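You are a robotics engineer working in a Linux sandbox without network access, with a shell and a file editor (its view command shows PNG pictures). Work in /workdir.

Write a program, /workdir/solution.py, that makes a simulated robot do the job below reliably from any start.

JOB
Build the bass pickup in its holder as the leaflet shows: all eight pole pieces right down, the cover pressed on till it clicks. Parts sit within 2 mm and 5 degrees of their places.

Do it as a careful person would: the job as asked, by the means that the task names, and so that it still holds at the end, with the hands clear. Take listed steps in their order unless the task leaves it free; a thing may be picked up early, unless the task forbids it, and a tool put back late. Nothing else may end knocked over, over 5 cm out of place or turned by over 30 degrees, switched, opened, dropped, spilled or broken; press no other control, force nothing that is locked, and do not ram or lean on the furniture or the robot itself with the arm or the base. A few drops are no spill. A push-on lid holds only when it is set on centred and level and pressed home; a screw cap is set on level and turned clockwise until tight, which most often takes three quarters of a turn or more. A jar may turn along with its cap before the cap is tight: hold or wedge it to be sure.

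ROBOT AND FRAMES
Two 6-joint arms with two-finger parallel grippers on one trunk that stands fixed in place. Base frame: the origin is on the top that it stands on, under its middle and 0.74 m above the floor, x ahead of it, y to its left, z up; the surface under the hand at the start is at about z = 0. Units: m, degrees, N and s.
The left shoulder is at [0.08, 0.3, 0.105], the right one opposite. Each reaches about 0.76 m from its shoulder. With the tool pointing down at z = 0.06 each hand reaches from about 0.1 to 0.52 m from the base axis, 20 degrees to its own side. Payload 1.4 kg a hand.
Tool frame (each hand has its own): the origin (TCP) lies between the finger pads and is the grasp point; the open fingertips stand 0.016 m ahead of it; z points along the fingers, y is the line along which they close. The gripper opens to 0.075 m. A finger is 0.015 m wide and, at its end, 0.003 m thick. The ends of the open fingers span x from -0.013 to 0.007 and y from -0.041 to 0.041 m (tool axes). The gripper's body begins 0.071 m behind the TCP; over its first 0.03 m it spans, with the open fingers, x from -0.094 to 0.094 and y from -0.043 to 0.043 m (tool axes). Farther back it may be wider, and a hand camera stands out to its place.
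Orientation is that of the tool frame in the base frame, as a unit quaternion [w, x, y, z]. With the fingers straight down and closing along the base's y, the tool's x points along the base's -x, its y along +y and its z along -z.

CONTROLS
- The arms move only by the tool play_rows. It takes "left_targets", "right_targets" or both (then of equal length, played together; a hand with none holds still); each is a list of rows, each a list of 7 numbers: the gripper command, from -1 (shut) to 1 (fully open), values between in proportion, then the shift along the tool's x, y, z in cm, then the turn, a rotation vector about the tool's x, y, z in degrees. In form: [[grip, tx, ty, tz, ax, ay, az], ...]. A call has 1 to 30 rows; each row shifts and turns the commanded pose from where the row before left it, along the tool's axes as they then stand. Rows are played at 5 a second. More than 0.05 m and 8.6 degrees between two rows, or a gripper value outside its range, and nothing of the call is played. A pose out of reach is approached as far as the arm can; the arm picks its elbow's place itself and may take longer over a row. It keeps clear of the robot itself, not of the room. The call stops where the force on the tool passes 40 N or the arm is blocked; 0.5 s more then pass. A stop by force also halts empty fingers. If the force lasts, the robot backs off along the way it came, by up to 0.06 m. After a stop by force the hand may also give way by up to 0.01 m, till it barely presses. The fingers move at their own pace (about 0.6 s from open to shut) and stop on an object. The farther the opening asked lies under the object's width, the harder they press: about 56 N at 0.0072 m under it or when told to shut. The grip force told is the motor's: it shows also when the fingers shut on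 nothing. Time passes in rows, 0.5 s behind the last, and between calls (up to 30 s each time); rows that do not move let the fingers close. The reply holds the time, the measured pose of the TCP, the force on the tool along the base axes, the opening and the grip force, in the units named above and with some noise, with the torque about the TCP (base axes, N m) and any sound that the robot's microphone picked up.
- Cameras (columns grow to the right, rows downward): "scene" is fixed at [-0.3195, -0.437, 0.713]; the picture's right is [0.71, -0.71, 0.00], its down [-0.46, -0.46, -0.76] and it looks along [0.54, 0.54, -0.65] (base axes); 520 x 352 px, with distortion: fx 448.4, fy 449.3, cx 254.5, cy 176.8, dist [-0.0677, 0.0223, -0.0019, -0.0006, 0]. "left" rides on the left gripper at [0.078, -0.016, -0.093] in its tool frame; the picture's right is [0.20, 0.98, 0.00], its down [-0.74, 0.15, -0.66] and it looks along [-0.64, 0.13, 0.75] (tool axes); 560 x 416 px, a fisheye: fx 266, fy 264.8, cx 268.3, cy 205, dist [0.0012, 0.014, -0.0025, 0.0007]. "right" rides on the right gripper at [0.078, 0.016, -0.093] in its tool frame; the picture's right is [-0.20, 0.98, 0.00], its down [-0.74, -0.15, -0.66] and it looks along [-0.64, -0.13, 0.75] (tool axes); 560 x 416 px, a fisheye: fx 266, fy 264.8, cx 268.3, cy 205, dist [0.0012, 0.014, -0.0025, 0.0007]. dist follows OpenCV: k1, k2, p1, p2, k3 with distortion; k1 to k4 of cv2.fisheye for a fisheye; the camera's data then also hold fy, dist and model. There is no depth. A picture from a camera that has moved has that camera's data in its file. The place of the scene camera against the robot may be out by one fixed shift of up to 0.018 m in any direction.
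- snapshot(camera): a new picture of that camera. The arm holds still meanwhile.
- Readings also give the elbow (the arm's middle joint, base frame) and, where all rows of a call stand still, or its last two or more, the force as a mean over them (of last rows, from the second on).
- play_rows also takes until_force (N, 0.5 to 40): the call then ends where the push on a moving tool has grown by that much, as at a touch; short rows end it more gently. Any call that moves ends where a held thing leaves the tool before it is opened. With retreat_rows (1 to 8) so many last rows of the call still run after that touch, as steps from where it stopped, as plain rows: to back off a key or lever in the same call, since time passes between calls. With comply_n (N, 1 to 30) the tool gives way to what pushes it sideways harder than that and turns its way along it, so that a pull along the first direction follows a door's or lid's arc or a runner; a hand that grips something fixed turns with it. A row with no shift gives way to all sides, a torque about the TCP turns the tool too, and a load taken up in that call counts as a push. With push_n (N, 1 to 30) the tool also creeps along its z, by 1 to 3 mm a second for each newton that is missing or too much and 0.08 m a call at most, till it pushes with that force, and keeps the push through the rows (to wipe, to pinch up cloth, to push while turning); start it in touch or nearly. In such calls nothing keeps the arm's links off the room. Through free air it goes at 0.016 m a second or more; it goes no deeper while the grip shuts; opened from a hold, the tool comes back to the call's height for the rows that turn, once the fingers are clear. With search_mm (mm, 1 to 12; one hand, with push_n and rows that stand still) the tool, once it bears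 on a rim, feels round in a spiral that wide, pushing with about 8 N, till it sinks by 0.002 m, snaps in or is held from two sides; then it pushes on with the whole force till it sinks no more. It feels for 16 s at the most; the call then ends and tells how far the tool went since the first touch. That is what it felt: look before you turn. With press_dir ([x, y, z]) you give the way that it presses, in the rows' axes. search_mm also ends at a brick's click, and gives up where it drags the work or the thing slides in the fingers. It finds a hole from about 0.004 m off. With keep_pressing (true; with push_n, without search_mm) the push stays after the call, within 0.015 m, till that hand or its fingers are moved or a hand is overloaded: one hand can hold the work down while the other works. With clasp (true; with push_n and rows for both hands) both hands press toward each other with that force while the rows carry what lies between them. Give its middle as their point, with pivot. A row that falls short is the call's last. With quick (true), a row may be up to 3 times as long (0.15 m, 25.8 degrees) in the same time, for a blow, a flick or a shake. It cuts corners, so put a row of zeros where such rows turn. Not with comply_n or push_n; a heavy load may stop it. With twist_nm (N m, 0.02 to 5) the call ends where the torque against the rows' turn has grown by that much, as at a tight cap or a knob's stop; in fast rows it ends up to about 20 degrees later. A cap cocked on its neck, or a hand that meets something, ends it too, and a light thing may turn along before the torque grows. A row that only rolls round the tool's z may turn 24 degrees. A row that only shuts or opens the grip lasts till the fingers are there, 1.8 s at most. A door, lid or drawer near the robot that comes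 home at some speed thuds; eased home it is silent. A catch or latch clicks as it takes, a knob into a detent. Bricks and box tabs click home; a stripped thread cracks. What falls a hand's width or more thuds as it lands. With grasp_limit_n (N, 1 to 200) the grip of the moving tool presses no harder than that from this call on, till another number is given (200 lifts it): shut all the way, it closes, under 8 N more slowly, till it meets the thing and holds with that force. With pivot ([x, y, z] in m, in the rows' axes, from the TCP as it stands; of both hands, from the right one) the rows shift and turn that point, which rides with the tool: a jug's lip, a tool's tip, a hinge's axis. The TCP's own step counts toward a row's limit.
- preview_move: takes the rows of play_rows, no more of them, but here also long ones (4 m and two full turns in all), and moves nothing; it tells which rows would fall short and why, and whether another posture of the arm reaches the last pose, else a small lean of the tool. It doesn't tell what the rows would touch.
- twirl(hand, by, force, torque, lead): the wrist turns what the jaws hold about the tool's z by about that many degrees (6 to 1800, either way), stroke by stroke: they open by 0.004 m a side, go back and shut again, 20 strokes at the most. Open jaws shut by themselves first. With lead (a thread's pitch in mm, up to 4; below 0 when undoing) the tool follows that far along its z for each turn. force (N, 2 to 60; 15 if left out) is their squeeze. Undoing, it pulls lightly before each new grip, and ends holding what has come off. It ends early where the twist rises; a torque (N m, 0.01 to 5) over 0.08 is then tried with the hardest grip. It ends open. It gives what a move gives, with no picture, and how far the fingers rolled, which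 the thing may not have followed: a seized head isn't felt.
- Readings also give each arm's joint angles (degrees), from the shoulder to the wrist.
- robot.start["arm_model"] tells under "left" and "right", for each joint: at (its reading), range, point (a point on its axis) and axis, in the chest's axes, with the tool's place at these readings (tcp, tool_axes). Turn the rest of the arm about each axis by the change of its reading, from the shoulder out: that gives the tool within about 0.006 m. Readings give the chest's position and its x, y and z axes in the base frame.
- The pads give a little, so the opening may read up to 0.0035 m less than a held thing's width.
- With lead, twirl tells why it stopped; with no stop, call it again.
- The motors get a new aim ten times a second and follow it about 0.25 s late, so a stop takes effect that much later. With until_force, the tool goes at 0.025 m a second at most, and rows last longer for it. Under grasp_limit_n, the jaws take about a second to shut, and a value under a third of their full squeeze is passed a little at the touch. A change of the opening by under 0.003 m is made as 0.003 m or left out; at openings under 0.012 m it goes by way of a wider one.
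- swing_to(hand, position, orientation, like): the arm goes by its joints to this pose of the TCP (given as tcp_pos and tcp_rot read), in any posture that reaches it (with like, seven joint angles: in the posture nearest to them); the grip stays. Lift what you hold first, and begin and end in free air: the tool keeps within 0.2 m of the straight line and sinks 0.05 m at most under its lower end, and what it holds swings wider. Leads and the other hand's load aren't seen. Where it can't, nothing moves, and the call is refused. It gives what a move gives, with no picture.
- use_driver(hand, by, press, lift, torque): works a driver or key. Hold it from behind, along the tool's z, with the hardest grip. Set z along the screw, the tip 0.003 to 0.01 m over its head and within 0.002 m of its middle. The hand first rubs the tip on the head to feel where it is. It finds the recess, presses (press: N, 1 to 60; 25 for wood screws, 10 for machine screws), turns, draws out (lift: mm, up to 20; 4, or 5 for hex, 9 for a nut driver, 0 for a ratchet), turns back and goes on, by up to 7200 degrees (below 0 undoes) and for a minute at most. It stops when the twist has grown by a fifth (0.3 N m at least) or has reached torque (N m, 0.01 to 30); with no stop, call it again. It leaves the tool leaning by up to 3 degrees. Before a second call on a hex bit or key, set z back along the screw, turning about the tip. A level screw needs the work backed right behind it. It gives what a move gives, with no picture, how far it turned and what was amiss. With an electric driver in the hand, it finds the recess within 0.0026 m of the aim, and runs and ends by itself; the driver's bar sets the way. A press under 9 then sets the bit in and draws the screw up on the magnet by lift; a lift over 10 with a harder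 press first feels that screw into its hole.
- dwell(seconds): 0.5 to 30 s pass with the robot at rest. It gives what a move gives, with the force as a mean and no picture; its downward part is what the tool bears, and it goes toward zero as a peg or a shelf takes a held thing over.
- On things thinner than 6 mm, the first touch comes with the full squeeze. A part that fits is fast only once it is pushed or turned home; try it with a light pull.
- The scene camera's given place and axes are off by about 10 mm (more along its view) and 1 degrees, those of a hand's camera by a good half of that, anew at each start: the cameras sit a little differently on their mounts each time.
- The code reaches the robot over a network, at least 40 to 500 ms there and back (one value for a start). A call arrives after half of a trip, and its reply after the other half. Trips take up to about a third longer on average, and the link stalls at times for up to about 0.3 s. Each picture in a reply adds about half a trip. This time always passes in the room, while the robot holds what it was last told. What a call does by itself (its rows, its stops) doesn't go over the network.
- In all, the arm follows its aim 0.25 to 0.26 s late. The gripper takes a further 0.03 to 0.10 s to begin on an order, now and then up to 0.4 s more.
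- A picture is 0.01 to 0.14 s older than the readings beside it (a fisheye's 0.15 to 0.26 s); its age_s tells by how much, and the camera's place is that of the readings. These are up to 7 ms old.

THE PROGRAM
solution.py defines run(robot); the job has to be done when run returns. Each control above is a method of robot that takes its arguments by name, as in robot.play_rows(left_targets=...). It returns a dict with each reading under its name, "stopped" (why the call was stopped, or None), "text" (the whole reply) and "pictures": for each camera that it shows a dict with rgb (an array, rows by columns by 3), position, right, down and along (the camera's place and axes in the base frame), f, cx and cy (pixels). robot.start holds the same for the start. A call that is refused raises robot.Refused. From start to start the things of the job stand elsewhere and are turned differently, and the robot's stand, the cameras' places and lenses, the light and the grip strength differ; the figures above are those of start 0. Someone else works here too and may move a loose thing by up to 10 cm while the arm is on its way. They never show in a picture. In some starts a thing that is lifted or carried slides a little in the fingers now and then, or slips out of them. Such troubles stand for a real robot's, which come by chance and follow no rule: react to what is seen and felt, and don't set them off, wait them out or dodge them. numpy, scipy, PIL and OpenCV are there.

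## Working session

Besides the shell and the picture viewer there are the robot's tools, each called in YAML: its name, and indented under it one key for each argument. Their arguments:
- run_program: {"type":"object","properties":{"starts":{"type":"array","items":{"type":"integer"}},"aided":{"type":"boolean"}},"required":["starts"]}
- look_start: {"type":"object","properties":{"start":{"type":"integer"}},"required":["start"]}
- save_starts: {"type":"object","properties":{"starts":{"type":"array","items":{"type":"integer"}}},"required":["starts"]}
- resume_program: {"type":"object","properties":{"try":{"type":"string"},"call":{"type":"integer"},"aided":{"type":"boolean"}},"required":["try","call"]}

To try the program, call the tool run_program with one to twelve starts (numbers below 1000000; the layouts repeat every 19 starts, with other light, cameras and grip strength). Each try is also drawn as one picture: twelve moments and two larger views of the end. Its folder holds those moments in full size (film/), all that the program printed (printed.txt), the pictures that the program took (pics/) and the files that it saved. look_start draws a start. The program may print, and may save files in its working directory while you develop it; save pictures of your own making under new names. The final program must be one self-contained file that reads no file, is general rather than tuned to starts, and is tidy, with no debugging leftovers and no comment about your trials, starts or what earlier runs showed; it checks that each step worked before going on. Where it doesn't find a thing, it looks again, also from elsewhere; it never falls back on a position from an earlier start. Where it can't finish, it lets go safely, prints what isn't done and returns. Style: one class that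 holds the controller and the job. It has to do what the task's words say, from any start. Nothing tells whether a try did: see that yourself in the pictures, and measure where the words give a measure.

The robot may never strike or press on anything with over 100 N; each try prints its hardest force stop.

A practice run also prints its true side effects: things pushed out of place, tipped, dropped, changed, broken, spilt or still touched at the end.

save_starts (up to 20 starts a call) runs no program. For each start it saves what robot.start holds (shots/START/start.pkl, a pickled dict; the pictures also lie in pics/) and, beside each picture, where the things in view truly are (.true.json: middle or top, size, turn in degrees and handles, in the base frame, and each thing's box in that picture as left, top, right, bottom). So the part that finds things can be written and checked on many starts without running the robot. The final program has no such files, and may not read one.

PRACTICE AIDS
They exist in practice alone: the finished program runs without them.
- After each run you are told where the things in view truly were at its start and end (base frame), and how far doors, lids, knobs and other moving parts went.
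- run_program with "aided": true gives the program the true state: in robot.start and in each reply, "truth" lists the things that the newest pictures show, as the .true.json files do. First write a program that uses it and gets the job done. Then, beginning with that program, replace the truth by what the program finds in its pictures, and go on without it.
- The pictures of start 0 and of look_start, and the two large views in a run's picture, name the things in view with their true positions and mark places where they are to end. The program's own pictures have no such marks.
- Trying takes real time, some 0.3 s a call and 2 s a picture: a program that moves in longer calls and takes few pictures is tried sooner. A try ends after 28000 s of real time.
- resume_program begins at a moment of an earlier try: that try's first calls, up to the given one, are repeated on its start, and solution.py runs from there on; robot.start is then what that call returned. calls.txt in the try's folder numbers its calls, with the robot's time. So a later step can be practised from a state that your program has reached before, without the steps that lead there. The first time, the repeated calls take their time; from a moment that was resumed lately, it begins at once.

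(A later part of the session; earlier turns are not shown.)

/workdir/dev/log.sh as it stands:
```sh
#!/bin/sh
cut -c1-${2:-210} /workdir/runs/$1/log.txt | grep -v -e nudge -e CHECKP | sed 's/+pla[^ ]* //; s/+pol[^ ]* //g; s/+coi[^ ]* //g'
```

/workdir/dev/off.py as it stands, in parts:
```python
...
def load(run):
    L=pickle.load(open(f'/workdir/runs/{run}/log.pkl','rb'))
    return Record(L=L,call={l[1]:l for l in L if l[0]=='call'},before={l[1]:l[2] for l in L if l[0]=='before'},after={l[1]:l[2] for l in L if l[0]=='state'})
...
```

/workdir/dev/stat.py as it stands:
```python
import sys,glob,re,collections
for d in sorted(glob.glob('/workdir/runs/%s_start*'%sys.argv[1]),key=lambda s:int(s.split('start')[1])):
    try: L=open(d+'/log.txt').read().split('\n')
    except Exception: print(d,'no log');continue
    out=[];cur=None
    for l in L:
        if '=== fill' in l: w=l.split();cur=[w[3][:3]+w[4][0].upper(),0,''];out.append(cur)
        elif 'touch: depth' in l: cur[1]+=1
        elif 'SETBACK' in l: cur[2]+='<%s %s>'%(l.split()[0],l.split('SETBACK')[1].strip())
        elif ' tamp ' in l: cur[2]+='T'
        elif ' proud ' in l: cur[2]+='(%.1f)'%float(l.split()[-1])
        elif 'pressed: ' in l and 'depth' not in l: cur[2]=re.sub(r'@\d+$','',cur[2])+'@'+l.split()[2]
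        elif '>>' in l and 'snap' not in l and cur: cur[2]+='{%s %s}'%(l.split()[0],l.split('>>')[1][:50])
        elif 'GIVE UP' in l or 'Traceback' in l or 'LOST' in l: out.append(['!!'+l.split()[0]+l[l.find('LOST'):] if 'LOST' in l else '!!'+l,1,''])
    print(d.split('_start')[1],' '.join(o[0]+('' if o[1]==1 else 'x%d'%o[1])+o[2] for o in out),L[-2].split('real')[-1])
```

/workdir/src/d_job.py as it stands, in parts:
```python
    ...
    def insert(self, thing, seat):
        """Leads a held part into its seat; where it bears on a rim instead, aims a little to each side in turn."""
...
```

run_program:
  starts: [64,65,66,67,68,69,70,71,72,73,74,75]
  aided: true

```text
start 64: the program ran to its end; ended at 494 s after 249 calls; force stops 0; side effects: none; picture: runs/027_start64/film.png
truly, at the start (base frame, m): pickup baseplate middle [0.265, 0.252, 0.023], turned -103.0 degrees; pickup coil middle [0.196, 0.029, 0.007], turned 106.0 degrees; pickup coil middle [0.396, 0.247, 0.007], turned 62.0 degrees; pole piece middle [0.196, -0.076, 0.011], turned -117.0 degrees; pole piece middle [0.114, -0.03, 0.011], turned -5.0 degrees; pole piece middle [0.115, -0.125, 0.011], turned -146.0 degrees; pole piece middle [0.229, -0.1, 0.011], turned 85.0 degrees; pole piece middle [0.319, -0.126, 0.015], turned -90.0 degrees; pole piece middle [0.357, -0.101, 0.011], turned 5.0 degrees; pole piece middle [0.319, -0.198, 0.015], turned -90.0 degrees; pole piece middle [0.386, -0.307, 0.011], turned -80.0 degrees; pickup cover middle [0.409, -0.133, 0.009], turned -97.0 degrees; plate rest middle [0.265, 0.252, 0.009], turned -103.0 degrees; pole block middle [0.297, -0.18, 0.006], turned -90.0 degrees; leaflet middle [0.603, 0.069, 0.133], turned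 -83.0 degrees
truly, at the end (base frame, m): pickup baseplate middle [0.312, 0.025, 0.027], turned -90.0 degrees; pickup coil middle [0.3, 0.025, 0.032], turned 90.0 degrees; pickup coil middle [0.324, 0.024, 0.032], turned -90.0 degrees; pole piece middle [0.3, 0.015, 0.036], turned -101.0 degrees; pole piece middle [0.3, 0.053, 0.036], turned 67.0 degrees; pole piece middle [0.3, 0.034, 0.036], turned 99.0 degrees; pole piece middle [0.323, 0.053, 0.036], turned -44.0 degrees; pole piece middle [0.324, 0.034, 0.036], turned -29.0 degrees; pole piece middle [0.324, 0.015, 0.036], turned -34.0 degrees; pole piece middle [0.3, -0.004, 0.036], turned -78.0 degrees; pickup cover middle [0.312, 0.025, 0.034], turned -90.0 degrees; plate rest middle [0.265, 0.252, 0.009], turned -103.0 degrees; pole block middle [0.299, -0.179, 0.006], turned -90.0 degrees
Done: all parts are seated and the cover has clicked.

start 65: the program ran to its end; ended at 603 s after 295 calls; force stops 0; side effects: none; picture: runs/027_start65/film.png
truly, at the start (base frame, m): pickup baseplate middle [0.399, 0.248, 0.023], turned -65.0 degrees; pickup coil middle [0.217, 0.107, 0.007], turned 28.0 degrees; pickup coil middle [0.267, 0.224, 0.007], turned -171.0 degrees; pole piece middle [0.163, 0.048, 0.011], turned -149.0 degrees; pole piece middle [0.203, -0.024, 0.011], turned -28.0 degrees; pole piece middle [0.206, -0.183, 0.011], turned -14.0 degrees; pole piece middle [0.317, -0.235, 0.011], turned 135.0 degrees; pole piece middle [0.319, -0.076, 0.015], turned -90.0 degrees; pole piece middle [0.241, -0.038, 0.011], turned 170.0 degrees; pole piece middle [0.319, -0.148, 0.015], turned -90.0 degrees; pole piece middle [0.319, -0.184, 0.015], turned -90.0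 degrees; pickup cover middle [0.415, -0.167, 0.009], turned -90.0 degrees; plate rest middle [0.399, 0.248, 0.009], turned -65.0 degrees; pole block middle [0.297, -0.13, 0.006], turned -90.0 degrees; leaflet middle [0.589, -0.015, 0.133], turned -96.0 degrees
truly, at the end (base frame, m): pickup baseplate middle [0.312, 0.075, 0.027], turned -90.0 degrees; pickup coil middle [0.323, 0.074, 0.032], turned -90.0 degrees; pickup coil middle [0.299, 0.074, 0.032], turned 90.0 degrees; pole piece middle [0.299, 0.103, 0.036], turned -92.0 degrees; pole piece middle [0.299, 0.065, 0.036], turned 16.0 degrees; pole piece middle [0.323, 0.046, 0.036], turned -34.0 degrees; pole piece middle [0.299, 0.046, 0.036], turned -177.0 degrees; pole piece middle [0.323, 0.103, 0.036], turned -33.0 degrees; pole piece middle [0.299, 0.084, 0.036], turned 169.0 degrees; pole piece middle [0.323, 0.065, 0.036], turned -60.0 degrees; pole piece middle [0.323, 0.084, 0.036], turned -17.0 degrees; pickup cover middle [0.312, 0.075, 0.034], turned -90.0 degrees; plate rest middle [0.399, 0.248, 0.009], turned -65.0 degrees; pole block middle [0.3, -0.129, 0.006], turned -90.0 degrees
Done: all parts are seated and the cover has clicked.

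start 66: the program ran to its end; ended at 579 s after 278 calls; force stops 0; side effects: none; picture: runs/027_start66/film.png
truly, at the start (base frame, m): pickup baseplate middle [0.276, 0.207, 0.023], turned -68.0 degrees; pickup coil middle [0.381, 0.234, 0.007], turned -44.0 degrees; pickup coil middle [0.206, 0.066, 0.007], turned 48.0 degrees; pole piece middle [0.199, 0.002, 0.011], turned -29.0 degrees; pole piece middle [0.212, -0.15, 0.011], turned 102.0 degrees; pole piece middle [0.277, -0.239, 0.015], turned -91.0 degrees; pole piece middle [0.14, -0.251, 0.011], turned 154.0 degrees; pole piece middle [0.213, -0.082, 0.011], turned 1.0 degrees; pole piece middle [0.322, -0.203, 0.015], turned -91.0 degrees; pole piece middle [0.321, -0.239, 0.015], turned -91.0 degrees; pole piece middle [0.321, -0.275, 0.015], turned -91.0 degrees; pickup cover middle [0.428, -0.07, 0.009], turned -96.0 degrees; pole block middle [0.3, -0.221, 0.006], turned -91.0 degrees; plate rest middle [0.276, 0.207, 0.009], turned -68.0 degrees; leaflet middle [0.58, 0.076, 0.133], turned -90.0 degrees
truly, at the end (base frame, m): pickup baseplate middle [0.312, 0.025, 0.027], turned -90.0 degrees; pickup coil middle [0.301, 0.025, 0.032], turned -90.0 degrees; pickup coil middle [0.325, 0.025, 0.032], turned 90.0 degrees; pole piece middle [0.3, 0.053, 0.036], turned -30.0 degrees; pole piece middle [0.3, 0.035, 0.036], turned 56.0 degrees; pole piece middle [0.325, -0.003, 0.036], turned -104.0 degrees; pole piece middle [0.3, -0.003, 0.036], turned 144.0 degrees; pole piece middle [0.3, 0.016, 0.036], turned 33.0 degrees; pole piece middle [0.325, 0.035, 0.036], turned -104.0 degrees; pole piece middle [0.325, 0.054, 0.036], turned -11.0 degrees; pole piece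 middle [0.325, 0.016, 0.036], turned 4.0 degrees; pickup cover middle [0.312, 0.025, 0.034], turned -90.0 degrees; pole block middle [0.306, -0.221, 0.006], turned -89.0 degrees; plate rest middle [0.276, 0.207, 0.009], turned -68.0 degrees
Going on after a setback: the cover is gone.
Done: all parts are seated and the cover has clicked.

start 67: the program ran to its end; ended at 1367 s after 679 calls; force stops 0; side effects: none; picture: runs/027_start67/film.png
truly, at the start (base frame, m): pickup baseplate middle [0.267, 0.195, 0.023], turned -84.0 degrees; pickup coil middle [0.343, 0.135, 0.007], turned -73.0 degrees; pickup coil middle [0.209, 0.003, 0.007], turned 53.0 degrees; pole piece middle [0.203, -0.201, 0.011], turned -172.0 degrees; pole piece middle [0.234, -0.134, 0.011], turned -168.0 degrees; pole piece middle [0.275, -0.248, 0.015], turned -90.0 degrees; pole piece middle [0.216, -0.281, 0.011], turned 10.0 degrees; pole piece middle [0.319, -0.176, 0.015], turned -90.0 degrees; pole piece middle [0.231, -0.25, 0.011], turned 155.0 degrees; pole piece middle [0.356, -0.219, 0.011], turned 113.0 degrees; pole piece middle [0.319, -0.284, 0.015], turned -90.0 degrees; pickup cover middle [0.405, -0.229, 0.009], turned -90.0 degrees; pole block middle [0.297, -0.23, 0.006], turned -90.0 degrees; plate rest middle [0.267, 0.195, 0.009], turned -84.0 degrees; leaflet middle [0.553, -0.164, 0.133], turned -91.0 degrees
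truly, at the end (base frame, m): pickup baseplate middle [0.312, -0.026, 0.027], turned -90.0 degrees; pickup coil middle [0.325, -0.026, 0.032], turned -90.0 degrees; pickup coil middle [0.301, -0.026, 0.032], turned 90.0 degrees; pole piece middle [0.301, -0.017, 0.036], turned -168.0 degrees; pole piece middle [0.275, -0.248, 0.015], turned -90.0 degrees; pole piece middle [0.202, -0.001, 0.011], turned 145.0 degrees; pole piece middle [0.319, -0.176, 0.015], turned -90.0 degrees; pole piece middle [0.301, 0.003, 0.036], turned -173.0 degrees; pole piece middle [0.319, -0.284, 0.015], turned -90.0 degrees; pickup cover middle [0.405, -0.229, 0.009], turned -90.0 degrees; pole block middle [0.297, -0.23, 0.006], turned -90.0 degrees; plate rest middle [0.267, 0.195, 0.009], turned -84.0 degrees; leaflet middle [0.553, -0.164, 0.133], turned -91.0 degrees
Going on after a setback: the pole is not right down in its seat.
Going on after a setback: the pole does not go in.
Going on after a setback: the pole does not go in.
Going on after a setback: the pole does not go in.
Going on after a setback: the pole does not go in.
Going on after a setback: the pole does not go in.
Going on after a setback: the pole does not go in.
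Going on after a setback: the pole does not go in.
Giving up: the pole does not go in. Not done: 5 x pole, 1 x cover, the cover's click.

start 68: the program ran to its end; ended at 677 s after 293 calls; force stops 0; side effects: none; picture: runs/027_start68/film.png
truly, at the start (base frame, m): pickup baseplate middle [0.268, 0.247, 0.023], turned -67.0 degrees; pickup coil middle [0.359, 0.21, 0.007], turned 104.0 degrees; pickup coil middle [0.432, 0.284, 0.007], turned -86.0 degrees; pole piece middle [0.231, 0.051, 0.011], turned -53.0 degrees; pole piece middle [0.185, -0.07, 0.011], turned 114.0 degrees; pole piece middle [0.223, -0.048, 0.011], turned 92.0 degrees; pole piece middle [0.178, -0.202, 0.011], turned -162.0 degrees; pole piece middle [0.319, -0.076, 0.015], turned -90.0 degrees; pole piece middle [0.368, -0.065, 0.011], turned 145.0 degrees; pole piece middle [0.319, -0.148, 0.015], turned -90.0 degrees; pole piece middle [0.316, -0.299, 0.011], turned -75.0 degrees; pickup cover middle [0.402, -0.167, 0.009], turned -93.0 degrees; plate rest middle [0.268, 0.247, 0.009], turned -67.0 degrees; pole block middle [0.297, -0.13, 0.006], turned -90.0 degrees; leaflet middle [0.606, 0.053, 0.133], turned -85.0 degrees
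truly, at the end (base frame, m): pickup baseplate middle [0.312, 0.075, 0.027], turned -90.0 degrees; pickup coil middle [0.3, 0.074, 0.032], turned 90.0 degrees; pickup coil middle [0.323, 0.074, 0.032], turned -90.0 degrees; pole piece middle [0.299, 0.103, 0.036], turned 7.0 degrees; pole piece middle [0.299, 0.084, 0.036], turned 127.0 degrees; pole piece middle [0.3, 0.065, 0.036], turned 152.0 degrees; pole piece middle [0.323, 0.065, 0.036], turned -166.0 degrees; pole piece middle [0.323, 0.103, 0.036], turned -29.0 degrees; pole piece middle [0.324, 0.046, 0.036], turned 129.0 degrees; pole piece middle [0.323, 0.084, 0.036], turned -29.0 degrees; pole piece middle [0.3, 0.046, 0.036], turned -17.0 degrees; pickup cover middle [0.312, 0.075, 0.034], turned -90.0 degrees; plate rest middle [0.268, 0.247, 0.009], turned -67.0 degrees; pole block middle [0.298, -0.13, 0.006], turned -90.0 degrees
Done: all parts are seated and the cover has clicked.

start 69: the program ran to its end; ended at 544 s after 263 calls; force stops 0; side effects: none; picture: runs/027_start69/film.png
truly, at the start (base frame, m): pickup baseplate middle [0.265, 0.239, 0.023], turned -68.0 degrees; pickup coil middle [0.387, 0.205, 0.007], turned -66.0 degrees; pickup coil middle [0.17, 0.153, 0.007], turned -84.0 degrees; pole piece middle [0.168, 0.038, 0.011], turned 39.0 degrees; pole piece middle [0.274, -0.113, 0.015], turned -91.0 degrees; pole piece middle [0.08, -0.068, 0.011], turned 129.0 degrees; pole piece middle [0.231, -0.26, 0.011], turned 27.0 degrees; pole piece middle [0.319, -0.078, 0.015], turned -91.0 degrees; pole piece middle [0.318, -0.114, 0.015], turned -91.0 degrees; pole piece middle [0.317, -0.15, 0.015], turned -91.0 degrees; pole piece middle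 [0.316, -0.186, 0.015], turned -91.0 degrees; pickup cover middle [0.43, -0.131, 0.009], turned -76.0 degrees; plate rest middle [0.265, 0.239, 0.009], turned -68.0 degrees; leaflet middle [0.566, 0.157, 0.133], turned -88.0 degrees; pole block middle [0.296, -0.132, 0.006], turned -91.0 degrees
truly, at the end (base frame, m): pickup baseplate middle [0.312, 0.075, 0.027], turned -90.0 degrees; pickup coil middle [0.323, 0.074, 0.032], turned -90.0 degrees; pickup coil middle [0.299, 0.074, 0.032], turned -90.0 degrees; pole piece middle [0.299, 0.103, 0.036], turned 101.0 degrees; pole piece middle [0.299, 0.084, 0.036], turned -59.0 degrees; pole piece middle [0.299, 0.065, 0.036], turned -141.0 degrees; pole piece middle [0.299, 0.046, 0.036], turned 146.0 degrees; pole piece middle [0.323, 0.103, 0.036], turned -33.0 degrees; pole piece middle [0.323, 0.065, 0.036], turned -34.0 degrees; pole piece middle [0.323, 0.046, 0.036], turned -124.0 degrees; pole piece middle [0.323, 0.084, 0.036], turned -11.0 degrees; pickup cover middle [0.312, 0.075, 0.034], turned -90.0 degrees; plate rest middle [0.265, 0.239, 0.009], turned -68.0 degrees; pole block middle [0.299, -0.13, 0.006], turned -91.0 degrees; leaflet middle [0.566, 0.157, 0.133], turned -88.0 degrees
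Done: all parts are seated and the cover has clicked.

start 70: the program ran to its end; ended at 568 s after 262 calls; force stops 0; side effects: none; picture: runs/027_start70/film.png
truly, at the start (base frame, m): pickup baseplate middle [0.358, 0.236, 0.023], turned -118.0 degrees; pickup coil middle [0.422, 0.103, 0.007], turned -178.0 degrees; pickup coil middle [0.15, 0.153, 0.007], turned -90.0 degrees; pole piece middle [0.275, -0.162, 0.015], turned -90.0 degrees; pole piece middle [0.168, -0.193, 0.011], turned -52.0 degrees; pole piece middle [0.221, -0.225, 0.011], turned -1.0 degrees; pole piece middle [0.319, -0.126, 0.015], turned -90.0 degrees; pole piece middle [0.319, -0.162, 0.015], turned -90.0 degrees; pole piece middle [0.368, -0.081, 0.011], turned 30.0 degrees; pole piece middle [0.243, -0.27, 0.011], turned 26.0 degrees; pickup cover middle [0.436, -0.162, 0.009], turned -86.0 degrees; plate rest middle [0.358, 0.236, 0.009], turned -118.0 degrees; pole block middle [0.297, -0.18, 0.006], turned -90.0 degrees; leaflet middle [0.596, 0.042, 0.133], turned -85.0 degrees
truly, at the end (base frame, m): pickup baseplate middle [0.312, 0.025, 0.027], turned 90.0 degrees; pickup coil middle [0.299, 0.025, 0.032], turned 90.0 degrees; pickup coil middle [0.323, 0.025, 0.032], turned -90.0 degrees; pole piece middle [0.299, 0.054, 0.036], turned -124.0 degrees; pole piece middle [0.323, 0.034, 0.036], turned -122.0 degrees; pole piece middle [0.299, 0.034, 0.036], turned 22.0 degrees; pole piece middle [0.299, -0.003, 0.036], turned 11.0 degrees; pole piece middle [0.323, 0.053, 0.036], turned -35.0 degrees; pole piece middle [0.323, 0.016, 0.036], turned -33.0 degrees; pole piece middle [0.323, -0.003, 0.036], turned -47.0 degrees; pole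 piece middle [0.299, 0.016, 0.036], turned 62.0 degrees; pickup cover middle [0.312, 0.025, 0.034], turned -90.0 degrees; plate rest middle [0.358, 0.236, 0.009], turned -118.0 degrees; pole block middle [0.3, -0.179, 0.006], turned -91.0 degrees
Going on after a setback: the coil is gone.
Done: all parts are seated and the cover has clicked.

start 71: the program ran to its end; ended at 694 s after 302 calls; force stops 0; side effects: none; picture: runs/027_start71/film.png
truly, at the start (base frame, m): pickup baseplate middle [0.242, 0.353, 0.023], turned -70.0 degrees; pickup coil middle [0.401, 0.23, 0.007], turned -17.0 degrees; pickup coil middle [0.181, 0.194, 0.007], turned -163.0 degrees; pole piece middle [0.225, 0.132, 0.011], turned 167.0 degrees; pole piece middle [0.085, 0.047, 0.011], turned 170.0 degrees; pole piece middle [0.254, -0.099, 0.015], turned -96.0 degrees; pole piece middle [0.306, -0.032, 0.015], turned -96.0 degrees; pole piece middle [0.302, -0.068, 0.015], turned -96.0 degrees; pole piece middle [0.323, -0.103, 0.011], turned 23.0 degrees; pole piece middle [0.294, -0.139, 0.015], turned -96.0 degrees; pickup cover middle [0.464, -0.073, 0.009], turned -128.0 degrees; leaflet middle [0.591, 0.232, 0.133], turned -88.0 degrees; plate rest middle [0.242, 0.353, 0.009], turned -70.0 degrees; pole block middle [0.278, -0.083, 0.006], turned -96.0 degrees
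truly, at the end (base frame, m): pickup baseplate middle [0.312, 0.125, 0.027], turned -90.0 degrees; pickup coil middle [0.3, 0.124, 0.032], turned -90.0 degrees; pickup coil middle [0.323, 0.124, 0.032], turned 90.0 degrees; pole piece middle [0.299, 0.153, 0.036], turned -146.0 degrees; pole piece middle [0.3, 0.134, 0.036], turned 170.0 degrees; pole piece middle [0.323, 0.115, 0.036], turned -34.0 degrees; pole piece middle [0.323, 0.096, 0.036], turned 129.0 degrees; pole piece middle [0.323, 0.153, 0.036], turned -34.0 degrees; pole piece middle [0.323, 0.134, 0.036], turned -34.0 degrees; pole piece middle [0.299, 0.096, 0.036], turned 68.0 degrees; pole piece middle [0.3, 0.115, 0.036], turned -65.0 degrees; pickup cover middle [0.312, 0.125, 0.034], turned -90.0 degrees; plate rest middle [0.243, 0.353, 0.009], turned -70.0 degrees; pole block middle [0.28, -0.083, 0.006], turned -96.0 degrees; leaflet middle [0.591, 0.232, 0.133], turned -88.0 degrees
Done: all parts are seated and the cover has clicked.

start 72: the program ran to its end; ended at 562 s after 270 calls; force stops 0; side effects: none; picture: runs/027_start72/film.png
truly, at the start (base frame, m): pickup baseplate middle [0.198, 0.173, 0.023], turned -125.0 degrees; pickup coil middle [0.41, -0.073, 0.007], turned 41.0 degrees; pickup coil middle [0.423, 0.055, 0.007], turned 102.0 degrees; pole piece middle [0.108, -0.053, 0.011], turned 76.0 degrees; pole piece middle [0.158, -0.169, 0.011], turned 49.0 degrees; pole piece middle [0.135, -0.079, 0.011], turned -179.0 degrees; pole piece middle [0.224, -0.248, 0.011], turned 64.0 degrees; pole piece middle [0.319, -0.126, 0.015], turned -90.0 degrees; pole piece middle [0.319, -0.162, 0.015], turned -90.0 degrees; pole piece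 middle [0.319, -0.198, 0.015], turned -90.0 degrees; pole piece middle [0.319, -0.234, 0.015], turned -90.0 degrees; pickup cover middle [0.396, -0.224, 0.009], turned -91.0 degrees; pole block middle [0.297, -0.18, 0.006], turned -90.0 degrees; plate rest middle [0.198, 0.173, 0.009], turned -125.0 degrees; leaflet middle [0.624, -0.035, 0.133], turned -93.0 degrees
truly, at the end (base frame, m): pickup baseplate middle [0.312, 0.025, 0.027], turned -90.0 degrees; pickup coil middle [0.324, 0.024, 0.032], turned 90.0 degrees; pickup coil middle [0.3, 0.024, 0.032], turned 90.0 degrees; pole piece middle [0.3, -0.004, 0.036], turned 9.0 degrees; pole piece middle [0.3, 0.015, 0.036], turned 111.0 degrees; pole piece middle [0.3, 0.034, 0.036], turned 124.0 degrees; pole piece middle [0.324, 0.053, 0.036], turned -101.0 degrees; pole piece middle [0.324, 0.015, 0.036], turned -34.0 degrees; pole piece middle [0.324, 0.034, 0.036], turned -104.0 degrees; pole piece middle [0.324, -0.004, 0.036], turned -105.0 degrees; pickup cover middle [0.312, 0.025, 0.034], turned -90.0 degrees; plate rest middle [0.198, 0.173, 0.009], turned -125.0 degrees; pole block middle [0.3, -0.177, 0.006], turned -90.0 degrees
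Done: all parts are seated and the cover has clicked.

start 73: the program ran to its end; ended at 511 s after 257 calls; force stops 0; side effects: none; picture: runs/027_start73/film.png
truly, at the start (base frame, m): pickup baseplate middle [0.228, 0.225, 0.023], turned -69.0 degrees; pickup coil middle [0.178, 0.088, 0.007], turned -131.0 degrees; pickup coil middle [0.363, 0.173, 0.007], turned 114.0 degrees; pole piece middle [0.172, -0.074, 0.011], turned -33.0 degrees; pole piece middle [0.251, -0.172, 0.011], turned 18.0 degrees; pole piece middle [0.068, -0.149, 0.011], turned 145.0 degrees; pole piece middle [0.215, -0.145, 0.011], turned 17.0 degrees; pole piece middle [0.39, 0.003, 0.011], turned 38.0 degrees; pole piece middle [0.319, -0.162, 0.015], turned -90.0 degrees; pole piece middle [0.376, -0.208, 0.011], turned 154.0 degrees; pole piece middle [0.319, -0.234, 0.015], turned -90.0 degrees; pickup cover middle [0.409, -0.123, 0.009], turned -78.0 degrees; pole block middle [0.297, -0.18, 0.006], turned -90.0 degrees; plate rest middle [0.228, 0.225, 0.009], turned -69.0 degrees; leaflet middle [0.593, 0.037, 0.133], turned -98.0 degrees
truly, at the end (base frame, m): pickup baseplate middle [0.312, 0.025, 0.027], turned -90.0 degrees; pickup coil middle [0.324, 0.024, 0.032], turned -90.0 degrees; pickup coil middle [0.299, 0.024, 0.032], turned 90.0 degrees; pole piece middle [0.299, 0.053, 0.036], turned 40.0 degrees; pole piece middle [0.324, 0.053, 0.036], turned 107.0 degrees; pole piece middle [0.299, -0.004, 0.036], turned -14.0 degrees; pole piece middle [0.324, -0.004, 0.036], turned 3.0 degrees; pole piece middle [0.324, 0.015, 0.036], turned -33.0 degrees; pole piece middle [0.299, 0.015, 0.036], turned -163.0 degrees; pole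 piece middle [0.324, 0.034, 0.036], turned -103.0 degrees; pickup cover middle [0.312, 0.025, 0.034], turned -90.0 degrees; plate rest middle [0.228, 0.225, 0.009], turned -69.0 degrees; pole block middle [0.299, -0.179, 0.006], turned -90.0 degrees
Done: all parts are seated and the cover has clicked.

start 74: the program ran to its end; ended at 667 s after 285 calls; force stops 0; side effects: none; picture: runs/027_start74/film.png
truly, at the start (base frame, m): pickup baseplate middle [0.319, 0.36, 0.023], turned -124.0 degrees; pickup coil middle [0.411, 0.143, 0.007], turned -28.0 degrees; pickup coil middle [0.447, 0.209, 0.007], turned -6.0 degrees; pole piece middle [0.147, 0.02, 0.011], turned -32.0 degrees; pole piece middle [0.152, -0.077, 0.011], turned 79.0 degrees; pole piece middle [0.122, -0.045, 0.011], turned 74.0 degrees; pole piece middle [0.107, -0.156, 0.011], turned 174.0 degrees; pole piece middle [0.291, -0.035, 0.015], turned -85.0 degrees; pole piece middle [0.377, -0.082, 0.011], turned -171.0 degrees; pole piece middle [0.42, -0.122, 0.011], turned 153.0 degrees; pole piece middle [0.179, -0.127, 0.011], turned -168.0 degrees; pickup cover middle [0.444, 0.0, 0.009], turned -62.0 degrees; plate rest middle [0.319, 0.36, 0.009], turned -124.0 degrees; leaflet middle [0.618, 0.158, 0.133], turned -88.0 degrees; pole block middle [0.273, -0.091, 0.006], turned -85.0 degrees
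truly, at the end (base frame, m): pickup baseplate middle [0.312, 0.125, 0.027], turned 90.0 degrees; pole piece middle [0.299, 0.154, 0.036], turned 26.0 degrees; pole piece middle [0.299, 0.135, 0.036], turned 99.0 degrees; pole piece middle [0.299, 0.116, 0.036], turned 145.0 degrees; pole piece middle [0.324, 0.154, 0.036], turned -139.0 degrees; pole piece middle [0.324, 0.097, 0.036], turned -34.0 degrees; pole piece middle [0.323, 0.116, 0.036], turned -125.0 degrees; pole piece middle [0.324, 0.135, 0.036], turned -177.0 degrees; pole piece middle [0.3, 0.097, 0.036], turned -89.0 degrees; pickup cover middle [0.312, 0.125, 0.034], turned -90.0 degrees; plate rest middle [0.319, 0.36, 0.009], turned -124.0 degrees; pole block middle [0.274, -0.091, 0.006], turned -86.0 degrees
Done: all parts are seated and the cover has clicked.

start 75: the program ran to its end; ended at 513 s after 188 calls; force stops 0; side effects: none; picture: runs/027_start75/film.png
truly, at the start (base frame, m): pickup baseplate middle [0.166, 0.064, 0.023], turned -110.0 degrees; pickup coil middle [0.425, -0.012, 0.007], turned 169.0 degrees; pickup coil middle [0.391, 0.101, 0.007], turned 73.0 degrees; pole piece middle [0.205, -0.393, 0.011], turned -25.0 degrees; pole piece middle [0.319, -0.226, 0.015], turned -90.0 degrees; pole piece middle [0.319, -0.262, 0.015], turned -90.0 degrees; pole piece middle [0.319, -0.298, 0.015], turned -90.0 degrees; pole piece middle [0.417, -0.362, 0.011], turned 16.0 degrees; pickup cover middle [0.428, -0.256, 0.009], turned -12.0 degrees; pole block middle [0.297, -0.28, 0.006], turned -90.0 degrees; leaflet middle [0.599, -0.14, 0.133], turned -89.0 degrees; plate rest middle [0.166, 0.064, 0.009], turned -110.0 degrees
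truly, at the end (base frame, m): pickup baseplate middle [0.312, -0.075, 0.027], turned -90.0 degrees; pickup coil middle [0.3, -0.076, 0.032], turned -90.0 degrees; pickup coil middle [0.325, -0.075, 0.032], turned 90.0 degrees; pole piece middle [0.153, -0.171, 0.011], turned 7.0 degrees; pole piece middle [0.177, -0.243, 0.011], turned -168.0 degrees; pole piece middle [0.115, -0.216, 0.011], turned -27.0 degrees; pole piece middle [0.208, -0.383, 0.005], turned -14.0 degrees; pole piece middle [0.319, -0.226, 0.015], turned -90.0 degrees; pole piece middle [0.319, -0.262, 0.015], turned -90.0 degrees; pole piece middle [0.319, -0.298, 0.015], turned -90.0 degrees; pole piece middle [0.417, -0.362, 0.011], turned 16.0 degrees; pickup cover middle [0.428, -0.256, 0.009], turned -12.0 degrees; pole block middle [0.297, -0.28, 0.006], turned -90.0 degrees; plate rest middle [0.166, 0.064, 0.009], turned -110.0 degrees; leaflet middle [0.599, -0.14, 0.133], turned -89.0 degrees
Going on after a setback: the fingers did not get round the pole.
Going on after a setback: the fingers did not get round the pole.
Going on after a setback: the fingers did not get round the pole.
Going on after a setback: the fingers did not get round the pole.
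Going on after a setback: the fingers did not get round the pole.
Going on after a setback: the pole is gone.
Going on after a setback: the fingers did not get round the pole.
Giving up: the fingers did not get round the pole. Not done: 8 x pole, 1 x cover, the cover's click.
```

```bash
cd /workdir; python3 dev/stat.py 027 | cut -c1-220; dev/log.sh 027_start67 200 | sed 's/\[T-E[^]]*\][^]]*\]//g' | grep -vE "nudge|settle" | awk '$1>=75 && $1<=215' | cut -c1-200 | head -90
```

```text
64 plaL coiL coiL polL polR polR polR polR polR polR polR covR@21  696.280 cpu 28.429 pics 56
65 plaL coiL coiL polL polL polL polR polR polLT(0.3) polRx2T(-0.2) polR covR@21  835.348 cpu 30.296 pics 59
66 plaL coiL coiL polR polR polR polRT(0.5) polR polR polR !!225LOST ['pole'] polR covRx0<254 the cover is gone> !!254LOST ['cover'] covR@17  799.366 cpu 29.432 pics 59
67 plaL coiR coiL polR polRT(8.8)<140 the pole is not right down in its seat> polR polRT(-0.7) polRx6<245 the pole does not go in> polRx6<307 the pole does not go in> polRx6<361 the pole does not go in> polRx6<427 the po
68 plaL coiL coiL polLT(0.1) polLT(0.2) polL polR polRT(0.3) polR polL polR covR@21  946.584 cpu 30.987 pics 59
69 plaL coiL coiL polL polL polR polR polR polL polR polRT(-0.4) covR@21  785.173 cpu 30.852 pics 57
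70 plaL coiLx0<38 the coil is gone> !!38LOST ['coil'] coiL coiL polLT(-0.1) polR polR polR polR polR polR polR covR@17  789.700 cpu 30.125 pics 59
71 plaL coiL coiL polR polL polR polL polL polL polL polRT(0.2) covR@21  924.818 cpu 31.186 pics 57
72 plaL coiL coiR polR polR polR polR polR polR polR polR covR@32  804.077 cpu 28.161 pics 56
73 plaL coiL coiL polL polR polR polR polR polR polR polR covR@21  733.551 cpu 25.854 pics 56
74 plaL coiL coiL polLT(0.5) polL polL polL polL polL polL polR covL@21  934.879 cpu 30.284 pics 57
75 plaR coiR coiL polRx0<109 the fingers did not get round the pole> polRx0<121 the fingers did not get round the pole> polRx0<135 the fingers did not get round the pole> polRx0<147 the fingers did not get round the pole
 76    look left *coi:0.91/1  
 79    look left *coi:0.90/1  
 86 touch: depth 3.874 miss [-0.08  0.11  0.    0.36 -0.13  0.06] force [-4.8  4.1 -0.8]
 87 pressed: depth [0.79 0.01 6.3 ] force [ 2.8 -1.1  9.9]
 91    look left  
 91 seated True [ 0.51  0.34 -0.28]
 91 === fill pole right lean 5.000 cost 1.377 [ 0.23 -0.13  0.  ] [ 0.3  -0.05  0.03]
 95    look right  
 99      lower -0.036
 99 lowered, left -0.036
100 in hand [ 0.18 -0.25 -0.03 -0.06  0.32 -0.  ] opening 0.008
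103    look right *pol:0.75/1  
105    look right *pol:0.69/0  
106 touch: depth 1.634 miss [-0.23  0.36  0.    0.13  0.42 -0.2 ] force [-2.4 -1.5  1.1]
107 pressed: depth [-0.48  1.02 10.5 ] force [-1.   0.8  5.9]
111    look right  
111 seated True [-0.1   0.42 -0.08]
111 === fill pole right lean 5.000 cost 1.304 [ 0.2 -0.2  0. ] [ 0.3  -0.02  0.03]
113    look right  
115      lower -0.889
115 lowered, left -0.889
116 in hand [ 0.36 -0.23  0.83 -0.16  0.22 -0.  ] opening 0.008
119    look right *pol:0.75/1  
121 slide allowed pole 758.779 [-0.76  0.07 -7.47 -0.08 -0.93  0.  ]
121    look right SLID! 0.57>0.75 [-0.76 -7.47 -0.93] *pol:0.75/759  
127 touch: depth 3.707 miss [-0.21 -0.12  0.01 -1.34  0.85 -2.98] force [-1.7 -0.8  1. ]
128 pressed: depth [ 1.39  2.13 10.04] force [1.2 1.2 9.2]
132    look right  
132 seated False [-0.06 -0.16  0.04]
135    look right  
138 tamp right [0.79 1.04 7.82] force [ 1.2  0.8 11.1]
140 proud 8.820
140 SETBACK the pole is not right down in its seat
140 === fill pole right lean 10.000 cost 1.683 [ 0.35 -0.22 -0.  ] [0.3  0.   0.03]
142    look right pol:0.51/0 pol:0.54/1 pol:0.45/1 
145      lower 0.849
145 lowered, left 0.849
146 in hand [-1.09  0.02 -0.82  0.05  0.64  0.  ] opening 0.008
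149    look right SLID? 0.63>0.77 [-0.09  0.18 -0.15] *pol:0.63/1  
151    look right *pol:0.66/2  
152 touch: depth 4.086 miss [-0.16 -0.38  0.   -0.3  -0.04  0.16] force [-1.5 -3.3 -0.4]
153 pressed: depth [ 1.35  0.1  10.84] force [1.  1.5 8.8]
157    look right  
157 seated True [ 0.05 -0.12 -0.19]
157 === fill pole right lean 10.000 cost 1.988 [ 0.23 -0.25 -0.  ] [ 0.3  -0.03  0.03]
159    look right  
161      lower -0.797
161 lowered, left -0.797
162 in hand [ 0.57 -0.39  0.69  0.03  0.34  0.  ] opening 0.008
165    look right SLID? 0.62>0.72 [ 1.16 -0.35  1.86] *pol:0.62/4   
168    look right *pol:0.69/1  
171 touch: depth 1.728 miss [-0.17  0.38  0.    0.    0.27 -1.15] force [-3.  -2.2  1.5]
172 pressed: depth [ 0.65 -0.12  9.06] force [1.8 1.5 6.8]
176    look right  
176 seated False [-0.01 -0.    0.06]
179    look right  
183 tamp right [-0.38  0.16 -1.68] force [-1.3 -0.9  9.3]
185 proud -0.683
185 === fill pole right lean 5.000 cost 2.650 [ 0.21 -0.28  0.  ] [ 0.3  -0.02  0.03]
187    look right  
189      lower -1.639
189 lowered, left -1.639
190 in hand [ 1.09  0.02  1.64  0.1  -0.14 -0.  ] opening 0.008
194    look right *pol:0.59/3  
197    look right *pol:0.66/1  
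204 touch: depth -5.566 miss [ 1.39  1.03 -0.01  0.15 -0.17  0.27] force [-3.9 -5.1  4.4]
205 pressed: depth [ 1.93 -0.33 -5.19] force [ 0.4  1.2 10.9]
211 slide allowed pole 2.659 [ 0.72 -0.05 -1.03  0.05 -0.11  0.  ]
211    look right SLID! 0.00>0.86 [ 0.72 -1.03 -0.11] *pol:0.86/3  
215 touch: depth -5.668 miss [ 0.5  -0.52 -0.01  0.35  1.13  6.58] force [-4.1 -6.1  4.8]
```

```bash
cd /workdir; dev/log.sh 027_start75 200 | sed 's/\[T-E[^]]*\][^]]*\]//g' | grep -vE "nudge" | awk '$1>=66 && $1<=150' | cut -c1-200 | head -70
```

```text
 67    look right  
 67 seated True [-0.1  -0.35  0.1 ]
 67 === fill coil left lean 20.000 cost 4.469 [ 0.39  0.1  -0.  ] [ 0.32 -0.08  0.02]
 72    look left  
 73      settle 0 [-1.09 -0.46 -0.01 -0.01  0.01 -0.22] h 13.8
 74      settle 1 [ 0.03  0.44 -0.01  0.26 -0.34 -0.54] h 13.7
 75      lower 2.451
 77      lower 0.963
 77 lowered, left 0.963
 78 in hand [-0.79 -0.48 -0.9   0.02  0.39 -0.51] opening 0.022
 81    look left *coi:0.88/1   
 83      settle 0 [-0.15 -0.04 -0.    0.13  0.26  0.01] h 5.7
 84    look left *coi:0.83/1 +pla:0.49/2  
 84      settle 0 [ 0.01 -1.09 -0.    0.02  0.3   0.02] h 5.7
 85      settle 1 [-1.8  -0.06 -0.    0.12  0.41  0.04] h 5.9
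 86      settle 2 [ 0.7  -1.56 -0.   -0.16 -0.2   0.08] h 6.0
 87      settle 3 [ 2.5  -3.25 -0.   -0.59 -0.62 -0.07] h 6.2
 88      settle 4 [-0.27 -1.15 -0.   -0.03 -0.16 -0.18] h 6.2
 89      settle 5 [ 1.43 -1.99 -0.   -0.14 -0.6  -0.06] h 6.4
 90      settle 6 [-0.98  0.82 -0.    0.5  -0.06 -0.05] h 6.3
 91 touch: depth 2.790 miss [-0.41  0.6   0.    0.46 -0.11 -0.02] force [-3.5  0.3  1.9]
 92 pressed: depth [ 0.5  -0.77  5.66] force [-0.2 -0.8  7.5]
 96    look left  
 96 seated True [0.2  0.25 0.19]
 96 === fill pole right lean -16.000 cost 5.750 [ 0.11 -0.22 -0.  ] [ 0.3  -0.1   0.02]
 99    look right  
100      settle 0 [ 5.27  3.82 -0.19  2.95 -4.04 -0.05] h 20.9
101      settle 1 [ 7.05  5.24 -0.19  2.42 -3.58 -5.25] h 20.4
102      settle 2 [ 7.52  4.97 -0.19  2.39 -3.63 -6.05] h 20.6
103      settle 3 [ 5.3   3.54 -0.18  1.78 -2.77 -6.04] h 20.5
104      settle 4 [ 5.32  3.55 -0.18  1.86 -2.87 -6.07] h 20.7
105      settle 5 [ 5.44  3.44 -0.18  1.8  -2.86 -6.44] h 20.7
106      settle 6 [ 3.71  2.88 -0.17  1.39 -2.32 -6.6 ] h 20.7
107      lower 1.794
109      lower 5.328
109 SETBACK the fingers did not get round the pole
109 === fill pole right lean 5.000 cost 1.008 [ 0.2  -0.39 -0.  ] [ 0.3  -0.1   0.02]
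111    look right  
112      settle 0 [-4.3  -6.54 -0.06 -5.07  1.61  0.64] h 26.4
113      settle 1 [-3.85 -6.3  -0.07 -4.94  1.34  0.54] h 28.0
114      settle 2 [-2.39 -7.48 -0.07 -5.02  1.19 -3.42] h 29.8
115      settle 3 [-2.56 -7.06 -0.09 -5.23  1.43 -3.14] h 32.2
116      settle 4 [-3.01 -6.94 -0.09 -5.14  1.36 -3.33] h 33.9
117      settle 5 [-3.28 -7.06 -0.1  -5.15  1.45 -3.93] h 35.3
118      settle 6 [-4.02 -6.23 -0.1  -5.1   1.65 -4.25] h 36.6
119      lower 12.099
121      lower 9.456
121 SETBACK the fingers did not get round the pole
121 === fill pole right lean 5.000 cost 1.034 [ 0.15 -0.17 -0.  ] [ 0.3  -0.1   0.02]
124    look right  
125      settle 0 [-2.2   2.23 -0.08  1.62  0.37 -0.65] h 30.6
126      settle 1 [-1.34  1.19 -0.13  1.75  0.42  0.31] h 40.5
127      settle 2 [-1.68  1.19 -0.18  1.75  0.36  0.79] h 50.4
128      settle 3 [-2.03  1.16 -0.23  1.85  0.46  0.73] h 60.0
129      settle 4 [-2.2   1.11 -0.28  1.91  0.5   0.82] h 69.7
130      settle 5 [-2.22  1.06 -0.32  2.04  0.62  0.17] h 78.6
131      settle 6 [-2.74  1.41 -0.35  2.16  0.63 -0.38] h 88.1
133      lower 11.602
135      lower 10.229
135 SETBACK the fingers did not get round the pole
135 === fill pole right lean 5.000 cost 1.053 [ 0.42 -0.36 -0.  ] [ 0.3  -0.1   0.02]
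137    look right  
138      settle 0 [-2.18 -4.51 -0.01 -3.24  0.14  0.52] h 31.5
139      settle 1 [ 1.99 -4.25 -0.02 -3.32 -0.83 -0.53] h 41.4
140      settle 2 [ 1.43 -4.86 -0.02 -3.39 -0.78 -0.61] h 50.0
141      settle 3 [ 0.97 -4.73 -0.03 -3.3  -0.73 -0.52] h 58.9
142      settle 4 [ 1.87 -4.14 -0.03 -3.7  -1.14 -0.26] h 68.0
143      settle 5 [ 0.54 -3.78 -0.04 -3.61 -1.04 -1.24] h 76.5
144      settle 6 [ 0.9  -3.64 -0.04 -3.78 -1.39 -1.15] h 85.8
145      lower 18.763
```

```bash
cd /workdir; awk '$1>=96 && $1<=114' runs/027_start75/log.txt | cut -c1-220 | head -50; cat > tmp/q1.py <<'EOF'
import pickle,numpy as np,sys
sys.path.insert(0,'dev')
np.set_printoptions(precision=2,suppress=True,linewidth=200)
L=pickle.load(open('runs/027_start75/log.pkl','rb'))
for l in L:
    if l[0]=='call' and 97<=l[1]<=113:
        r=l[4];print(l[1],l[2],len(l[3].get('right_targets',[])),r.get('right_joint angles'),r.get('right_tcp_pos'),r.get('right_contact_force'))
        if l[1] in(98,100): print(r['text'][-700:])
EOF
python3 tmp/q1.py
```

```text
 96    look left +pla:0.94/3 +coi:1.00/2 +coi:0.89/3 [T-E [ 1.59 -0.02 -0.02] tilt 0/0.7] 
 96 seated True [0.2  0.25 0.19]
 96 CHECKPOINT
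 96 === fill pole right lean -16.000 cost 5.750 [ 0.11 -0.22 -0.  ] [ 0.3  -0.1   0.02]
 99    look right +coi:0.99/5 +coi:0.92/7 [T-E [ 1.53  0.03 -0.12] tilt 0/1.0] 
100      settle 0 [ 5.27  3.82 -0.19  2.95 -4.04 -0.05] h 20.9
101        nudge [ 2.64  0.    0.   -1.43 -0.48  2.71] err [ 0.24  0.01 -0.07 -1.42 -0.02 -0.19]
101      settle 1 [ 7.05  5.24 -0.19  2.42 -3.58 -5.25] h 20.4
102        nudge [ 0.44  0.    0.   -1.4   0.    0.21] err [ 0.04  0.01 -0.08 -1.41 -0.01 -0.09]
102      settle 2 [ 7.52  4.97 -0.19  2.39 -3.63 -6.05] h 20.6
103        nudge [ 0.    0.    0.   -1.38  0.    0.  ] err [ 0.08 -0.01 -0.03 -0.98  0.04 -0.09]
103      settle 3 [ 5.3   3.54 -0.18  1.78 -2.77 -6.04] h 20.5
104        nudge [ 0.    0.    0.   -1.01  0.    0.  ] err [-0.    0.01 -0.06 -1.04 -0.01 -0.  ]
104      settle 4 [ 5.32  3.55 -0.18  1.86 -2.87 -6.07] h 20.7
105        nudge [ 0.2   0.    0.   -1.05  0.    0.4 ] err [ 0.   -0.01 -0.03 -1.04 -0.    0.2 ]
105      settle 5 [ 5.44  3.44 -0.18  1.8  -2.86 -6.44] h 20.7
106        nudge [ 0.    0.    0.   -1.03  0.    0.25] err [ 0.12 -0.01 -0.04 -0.78 -0.02 -0.05]
106      settle 6 [ 3.71  2.88 -0.17  1.39 -2.32 -6.6 ] h 20.7
107      lower 1.794
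109      lower 5.328
109 SETBACK the fingers did not get round the pole
109 CHECKPOINT
109 === fill pole right lean 5.000 cost 1.008 [ 0.2  -0.39 -0.  ] [ 0.3  -0.1   0.02]
111    look right [T-E [ 1.51  0.05 -0.14] tilt 0/1.0] 
112      settle 0 [-4.3  -6.54 -0.06 -5.07  1.61  0.64] h 26.4
113        nudge [ 2.52  0.    0.    0.   -5.15 -1.21] err [-2.39 -0.51 -0.1  -0.12 -4.87 -1.2 ]
113      settle 1 [-3.85 -6.3  -0.07 -4.94  1.34  0.54] h 28.0
114        nudge [ 2.85  0.    0.   -0.43 -4.6   2.14] err [-2.29 -0.67 -0.06 -0.52 -4.76 -1.27]
114      settle 2 [-2.39 -7.48 -0.07 -5.02  1.19 -3.42] h 29.8
97 play_rows 0 [-31.4, -4.1, 0.0, 108.5, 75.7, 90.0, -1.0] [0.2376, -0.4093, 0.1253] [0.2, -0.1, 0.1]
98 play_rows 23 [31.1, -17.6, 0.0, 135.0, 75.6, 80.8, 27.9] [0.1169, -0.2109, 0.077] [-0.2, -1.1, 1.4]
left_contact_force: [-1.1, -1.2, 0.1]
left_moment: [0.01, -0.04, -0.01]
left_gripper_width: 0.0275
left_grasp_force: 0.1
left_joint angles: [-31.2, -4.2, 0.0, 108.6, 75.5, 90.1, -1.0]
left_elbow: [0.0608, 0.2999, 0.3678]
right_tcp_pos: [0.1169, -0.2109, 0.077]
right_tcp_rot: [-0.138, -0.018, 0.99, 0.013]
right_contact_force: [-0.2, -1.1, 1.4]
right_moment: [-0.04, -0.08, 0.04]
right_gripper_width: 0.0238
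right_grasp_force: 0.0
right_joint angles: [31.1, -17.6, 0.0, 135.0, 75.6, 80.8, 27.9]
right_elbow: [0.009, -0.3311, 0.3572]
right joints allow a turn about the tool's z of: [60.0, -30.0]
chest position: [-0.0001, 0.0001, 0.105]
chest axes: [[1.0, 0.0, 0.0], [0.0, 1.0, 0.0], [0.0, 0.0, 1.0]]
99 snapshot 0 None None None
100 play_rows 12 [31.0, -25.4, 0.0, 143.0, 64.2, 81.0, 28.2] [0.1268, -0.2058, 0.0497] [1.0, 2.1, 0.7]
eft_contact_force: [-1.1, -0.1, -0.3]
left_moment: [0.03, -0.06, -0.04]
left_gripper_width: 0.0275
left_grasp_force: 0.1
left_joint angles: [-31.2, -4.2, 0.0, 108.6, 75.5, 90.1, -1.0]
left_elbow: [0.0608, 0.2999, 0.3678]
right_tcp_pos: [0.1268, -0.2058, 0.0497]
right_tcp_rot: [-0.052, -0.022, 0.997, 0.061]
right_contact_force: [1.0, 2.1, 0.7]
right_moment: [-0.05, 0.01, 0.02]
right_gripper_width: 0.0238
right_grasp_force: 0.1
right_joint angles: [31.0, -25.4, 0.0, 143.0, 64.2, 81.0, 28.2]
right_elbow: [-0.0203, -0.3479, 0.343]
right joints allow a turn about the tool's z of: [60.0, -20.0]
chest position: [-0.0001, 0.0001, 0.105]
chest axes: [[1.0, 0.0, 0.0], [0.0, 1.0, 0.0], [0.0, 0.0, 1.0]]
101 play_rows 8 [33.4, -25.4, 0.0, 142.9, 64.2, 81.5, 25.3] [0.1241, -0.2062, 0.0492] [-2.8, -1.4, -3.1]
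102 play_rows 7 [33.8, -25.4, 0.0, 142.8, 64.2, 81.5, 25.0] [0.1238, -0.2058, 0.0494] [-2.3, -1.0, -2.7]
103 play_rows 5 [33.7, -25.4, 0.0, 142.8, 63.8, 81.5, 24.9] [0.1253, -0.2048, 0.0493] [-2.1, 0.4, -3.1]
104 play_rows 5 [33.7, -25.4, 0.0, 142.7, 63.8, 81.5, 24.9] [0.1254, -0.2048, 0.0495] [-0.9, 1.0, -2.8]
105 play_rows 7 [33.9, -25.4, 0.0, 142.7, 63.8, 81.5, 24.7] [0.1253, -0.2046, 0.0496] [-1.6, 0.2, -1.9]
106 play_rows 7 [33.8, -25.4, 0.0, 142.7, 63.6, 81.5, 24.4] [0.1267, -0.2043, 0.0495] [-0.7, 0.4, -2.4]
107 play_rows 27 [33.6, -10.4, 0.0, 142.7, 63.9, 81.2, 24.2] [0.1106, -0.2146, 0.0293] [-3.6, -1.3, -1.7]
108 play_rows 6 [33.5, -12.5, 0.0, 142.6, 64.3, 81.2, 24.2] [0.1124, -0.2137, 0.0328] [-0.5, 0.6, -2.3]
109 play_rows 12 [33.3, -12.1, 0.0, 142.6, 64.7, 81.2, 24.2] [0.1113, -0.2147, 0.0329] [-3.3, -0.1, -1.9]
110 play_rows 28 [-41.7, -19.6, 0.0, 130.4, 63.0, 88.3, 31.8] [0.206, -0.3926, 0.0805] [1.2, -1.4, 1.5]
111 snapshot 0 None None None
112 play_rows 10 [-40.8, -23.5, 0.0, 139.0, 51.7, 88.2, 33.1] [0.2146, -0.3948, 0.0542] [0.6, -1.4, 0.3]
113 play_rows 5 [-40.7, -24.0, 0.0, 138.9, 51.8, 88.5, 33.1] [0.2147, -0.3953, 0.056] [0.3, -1.2, -3.7]
```

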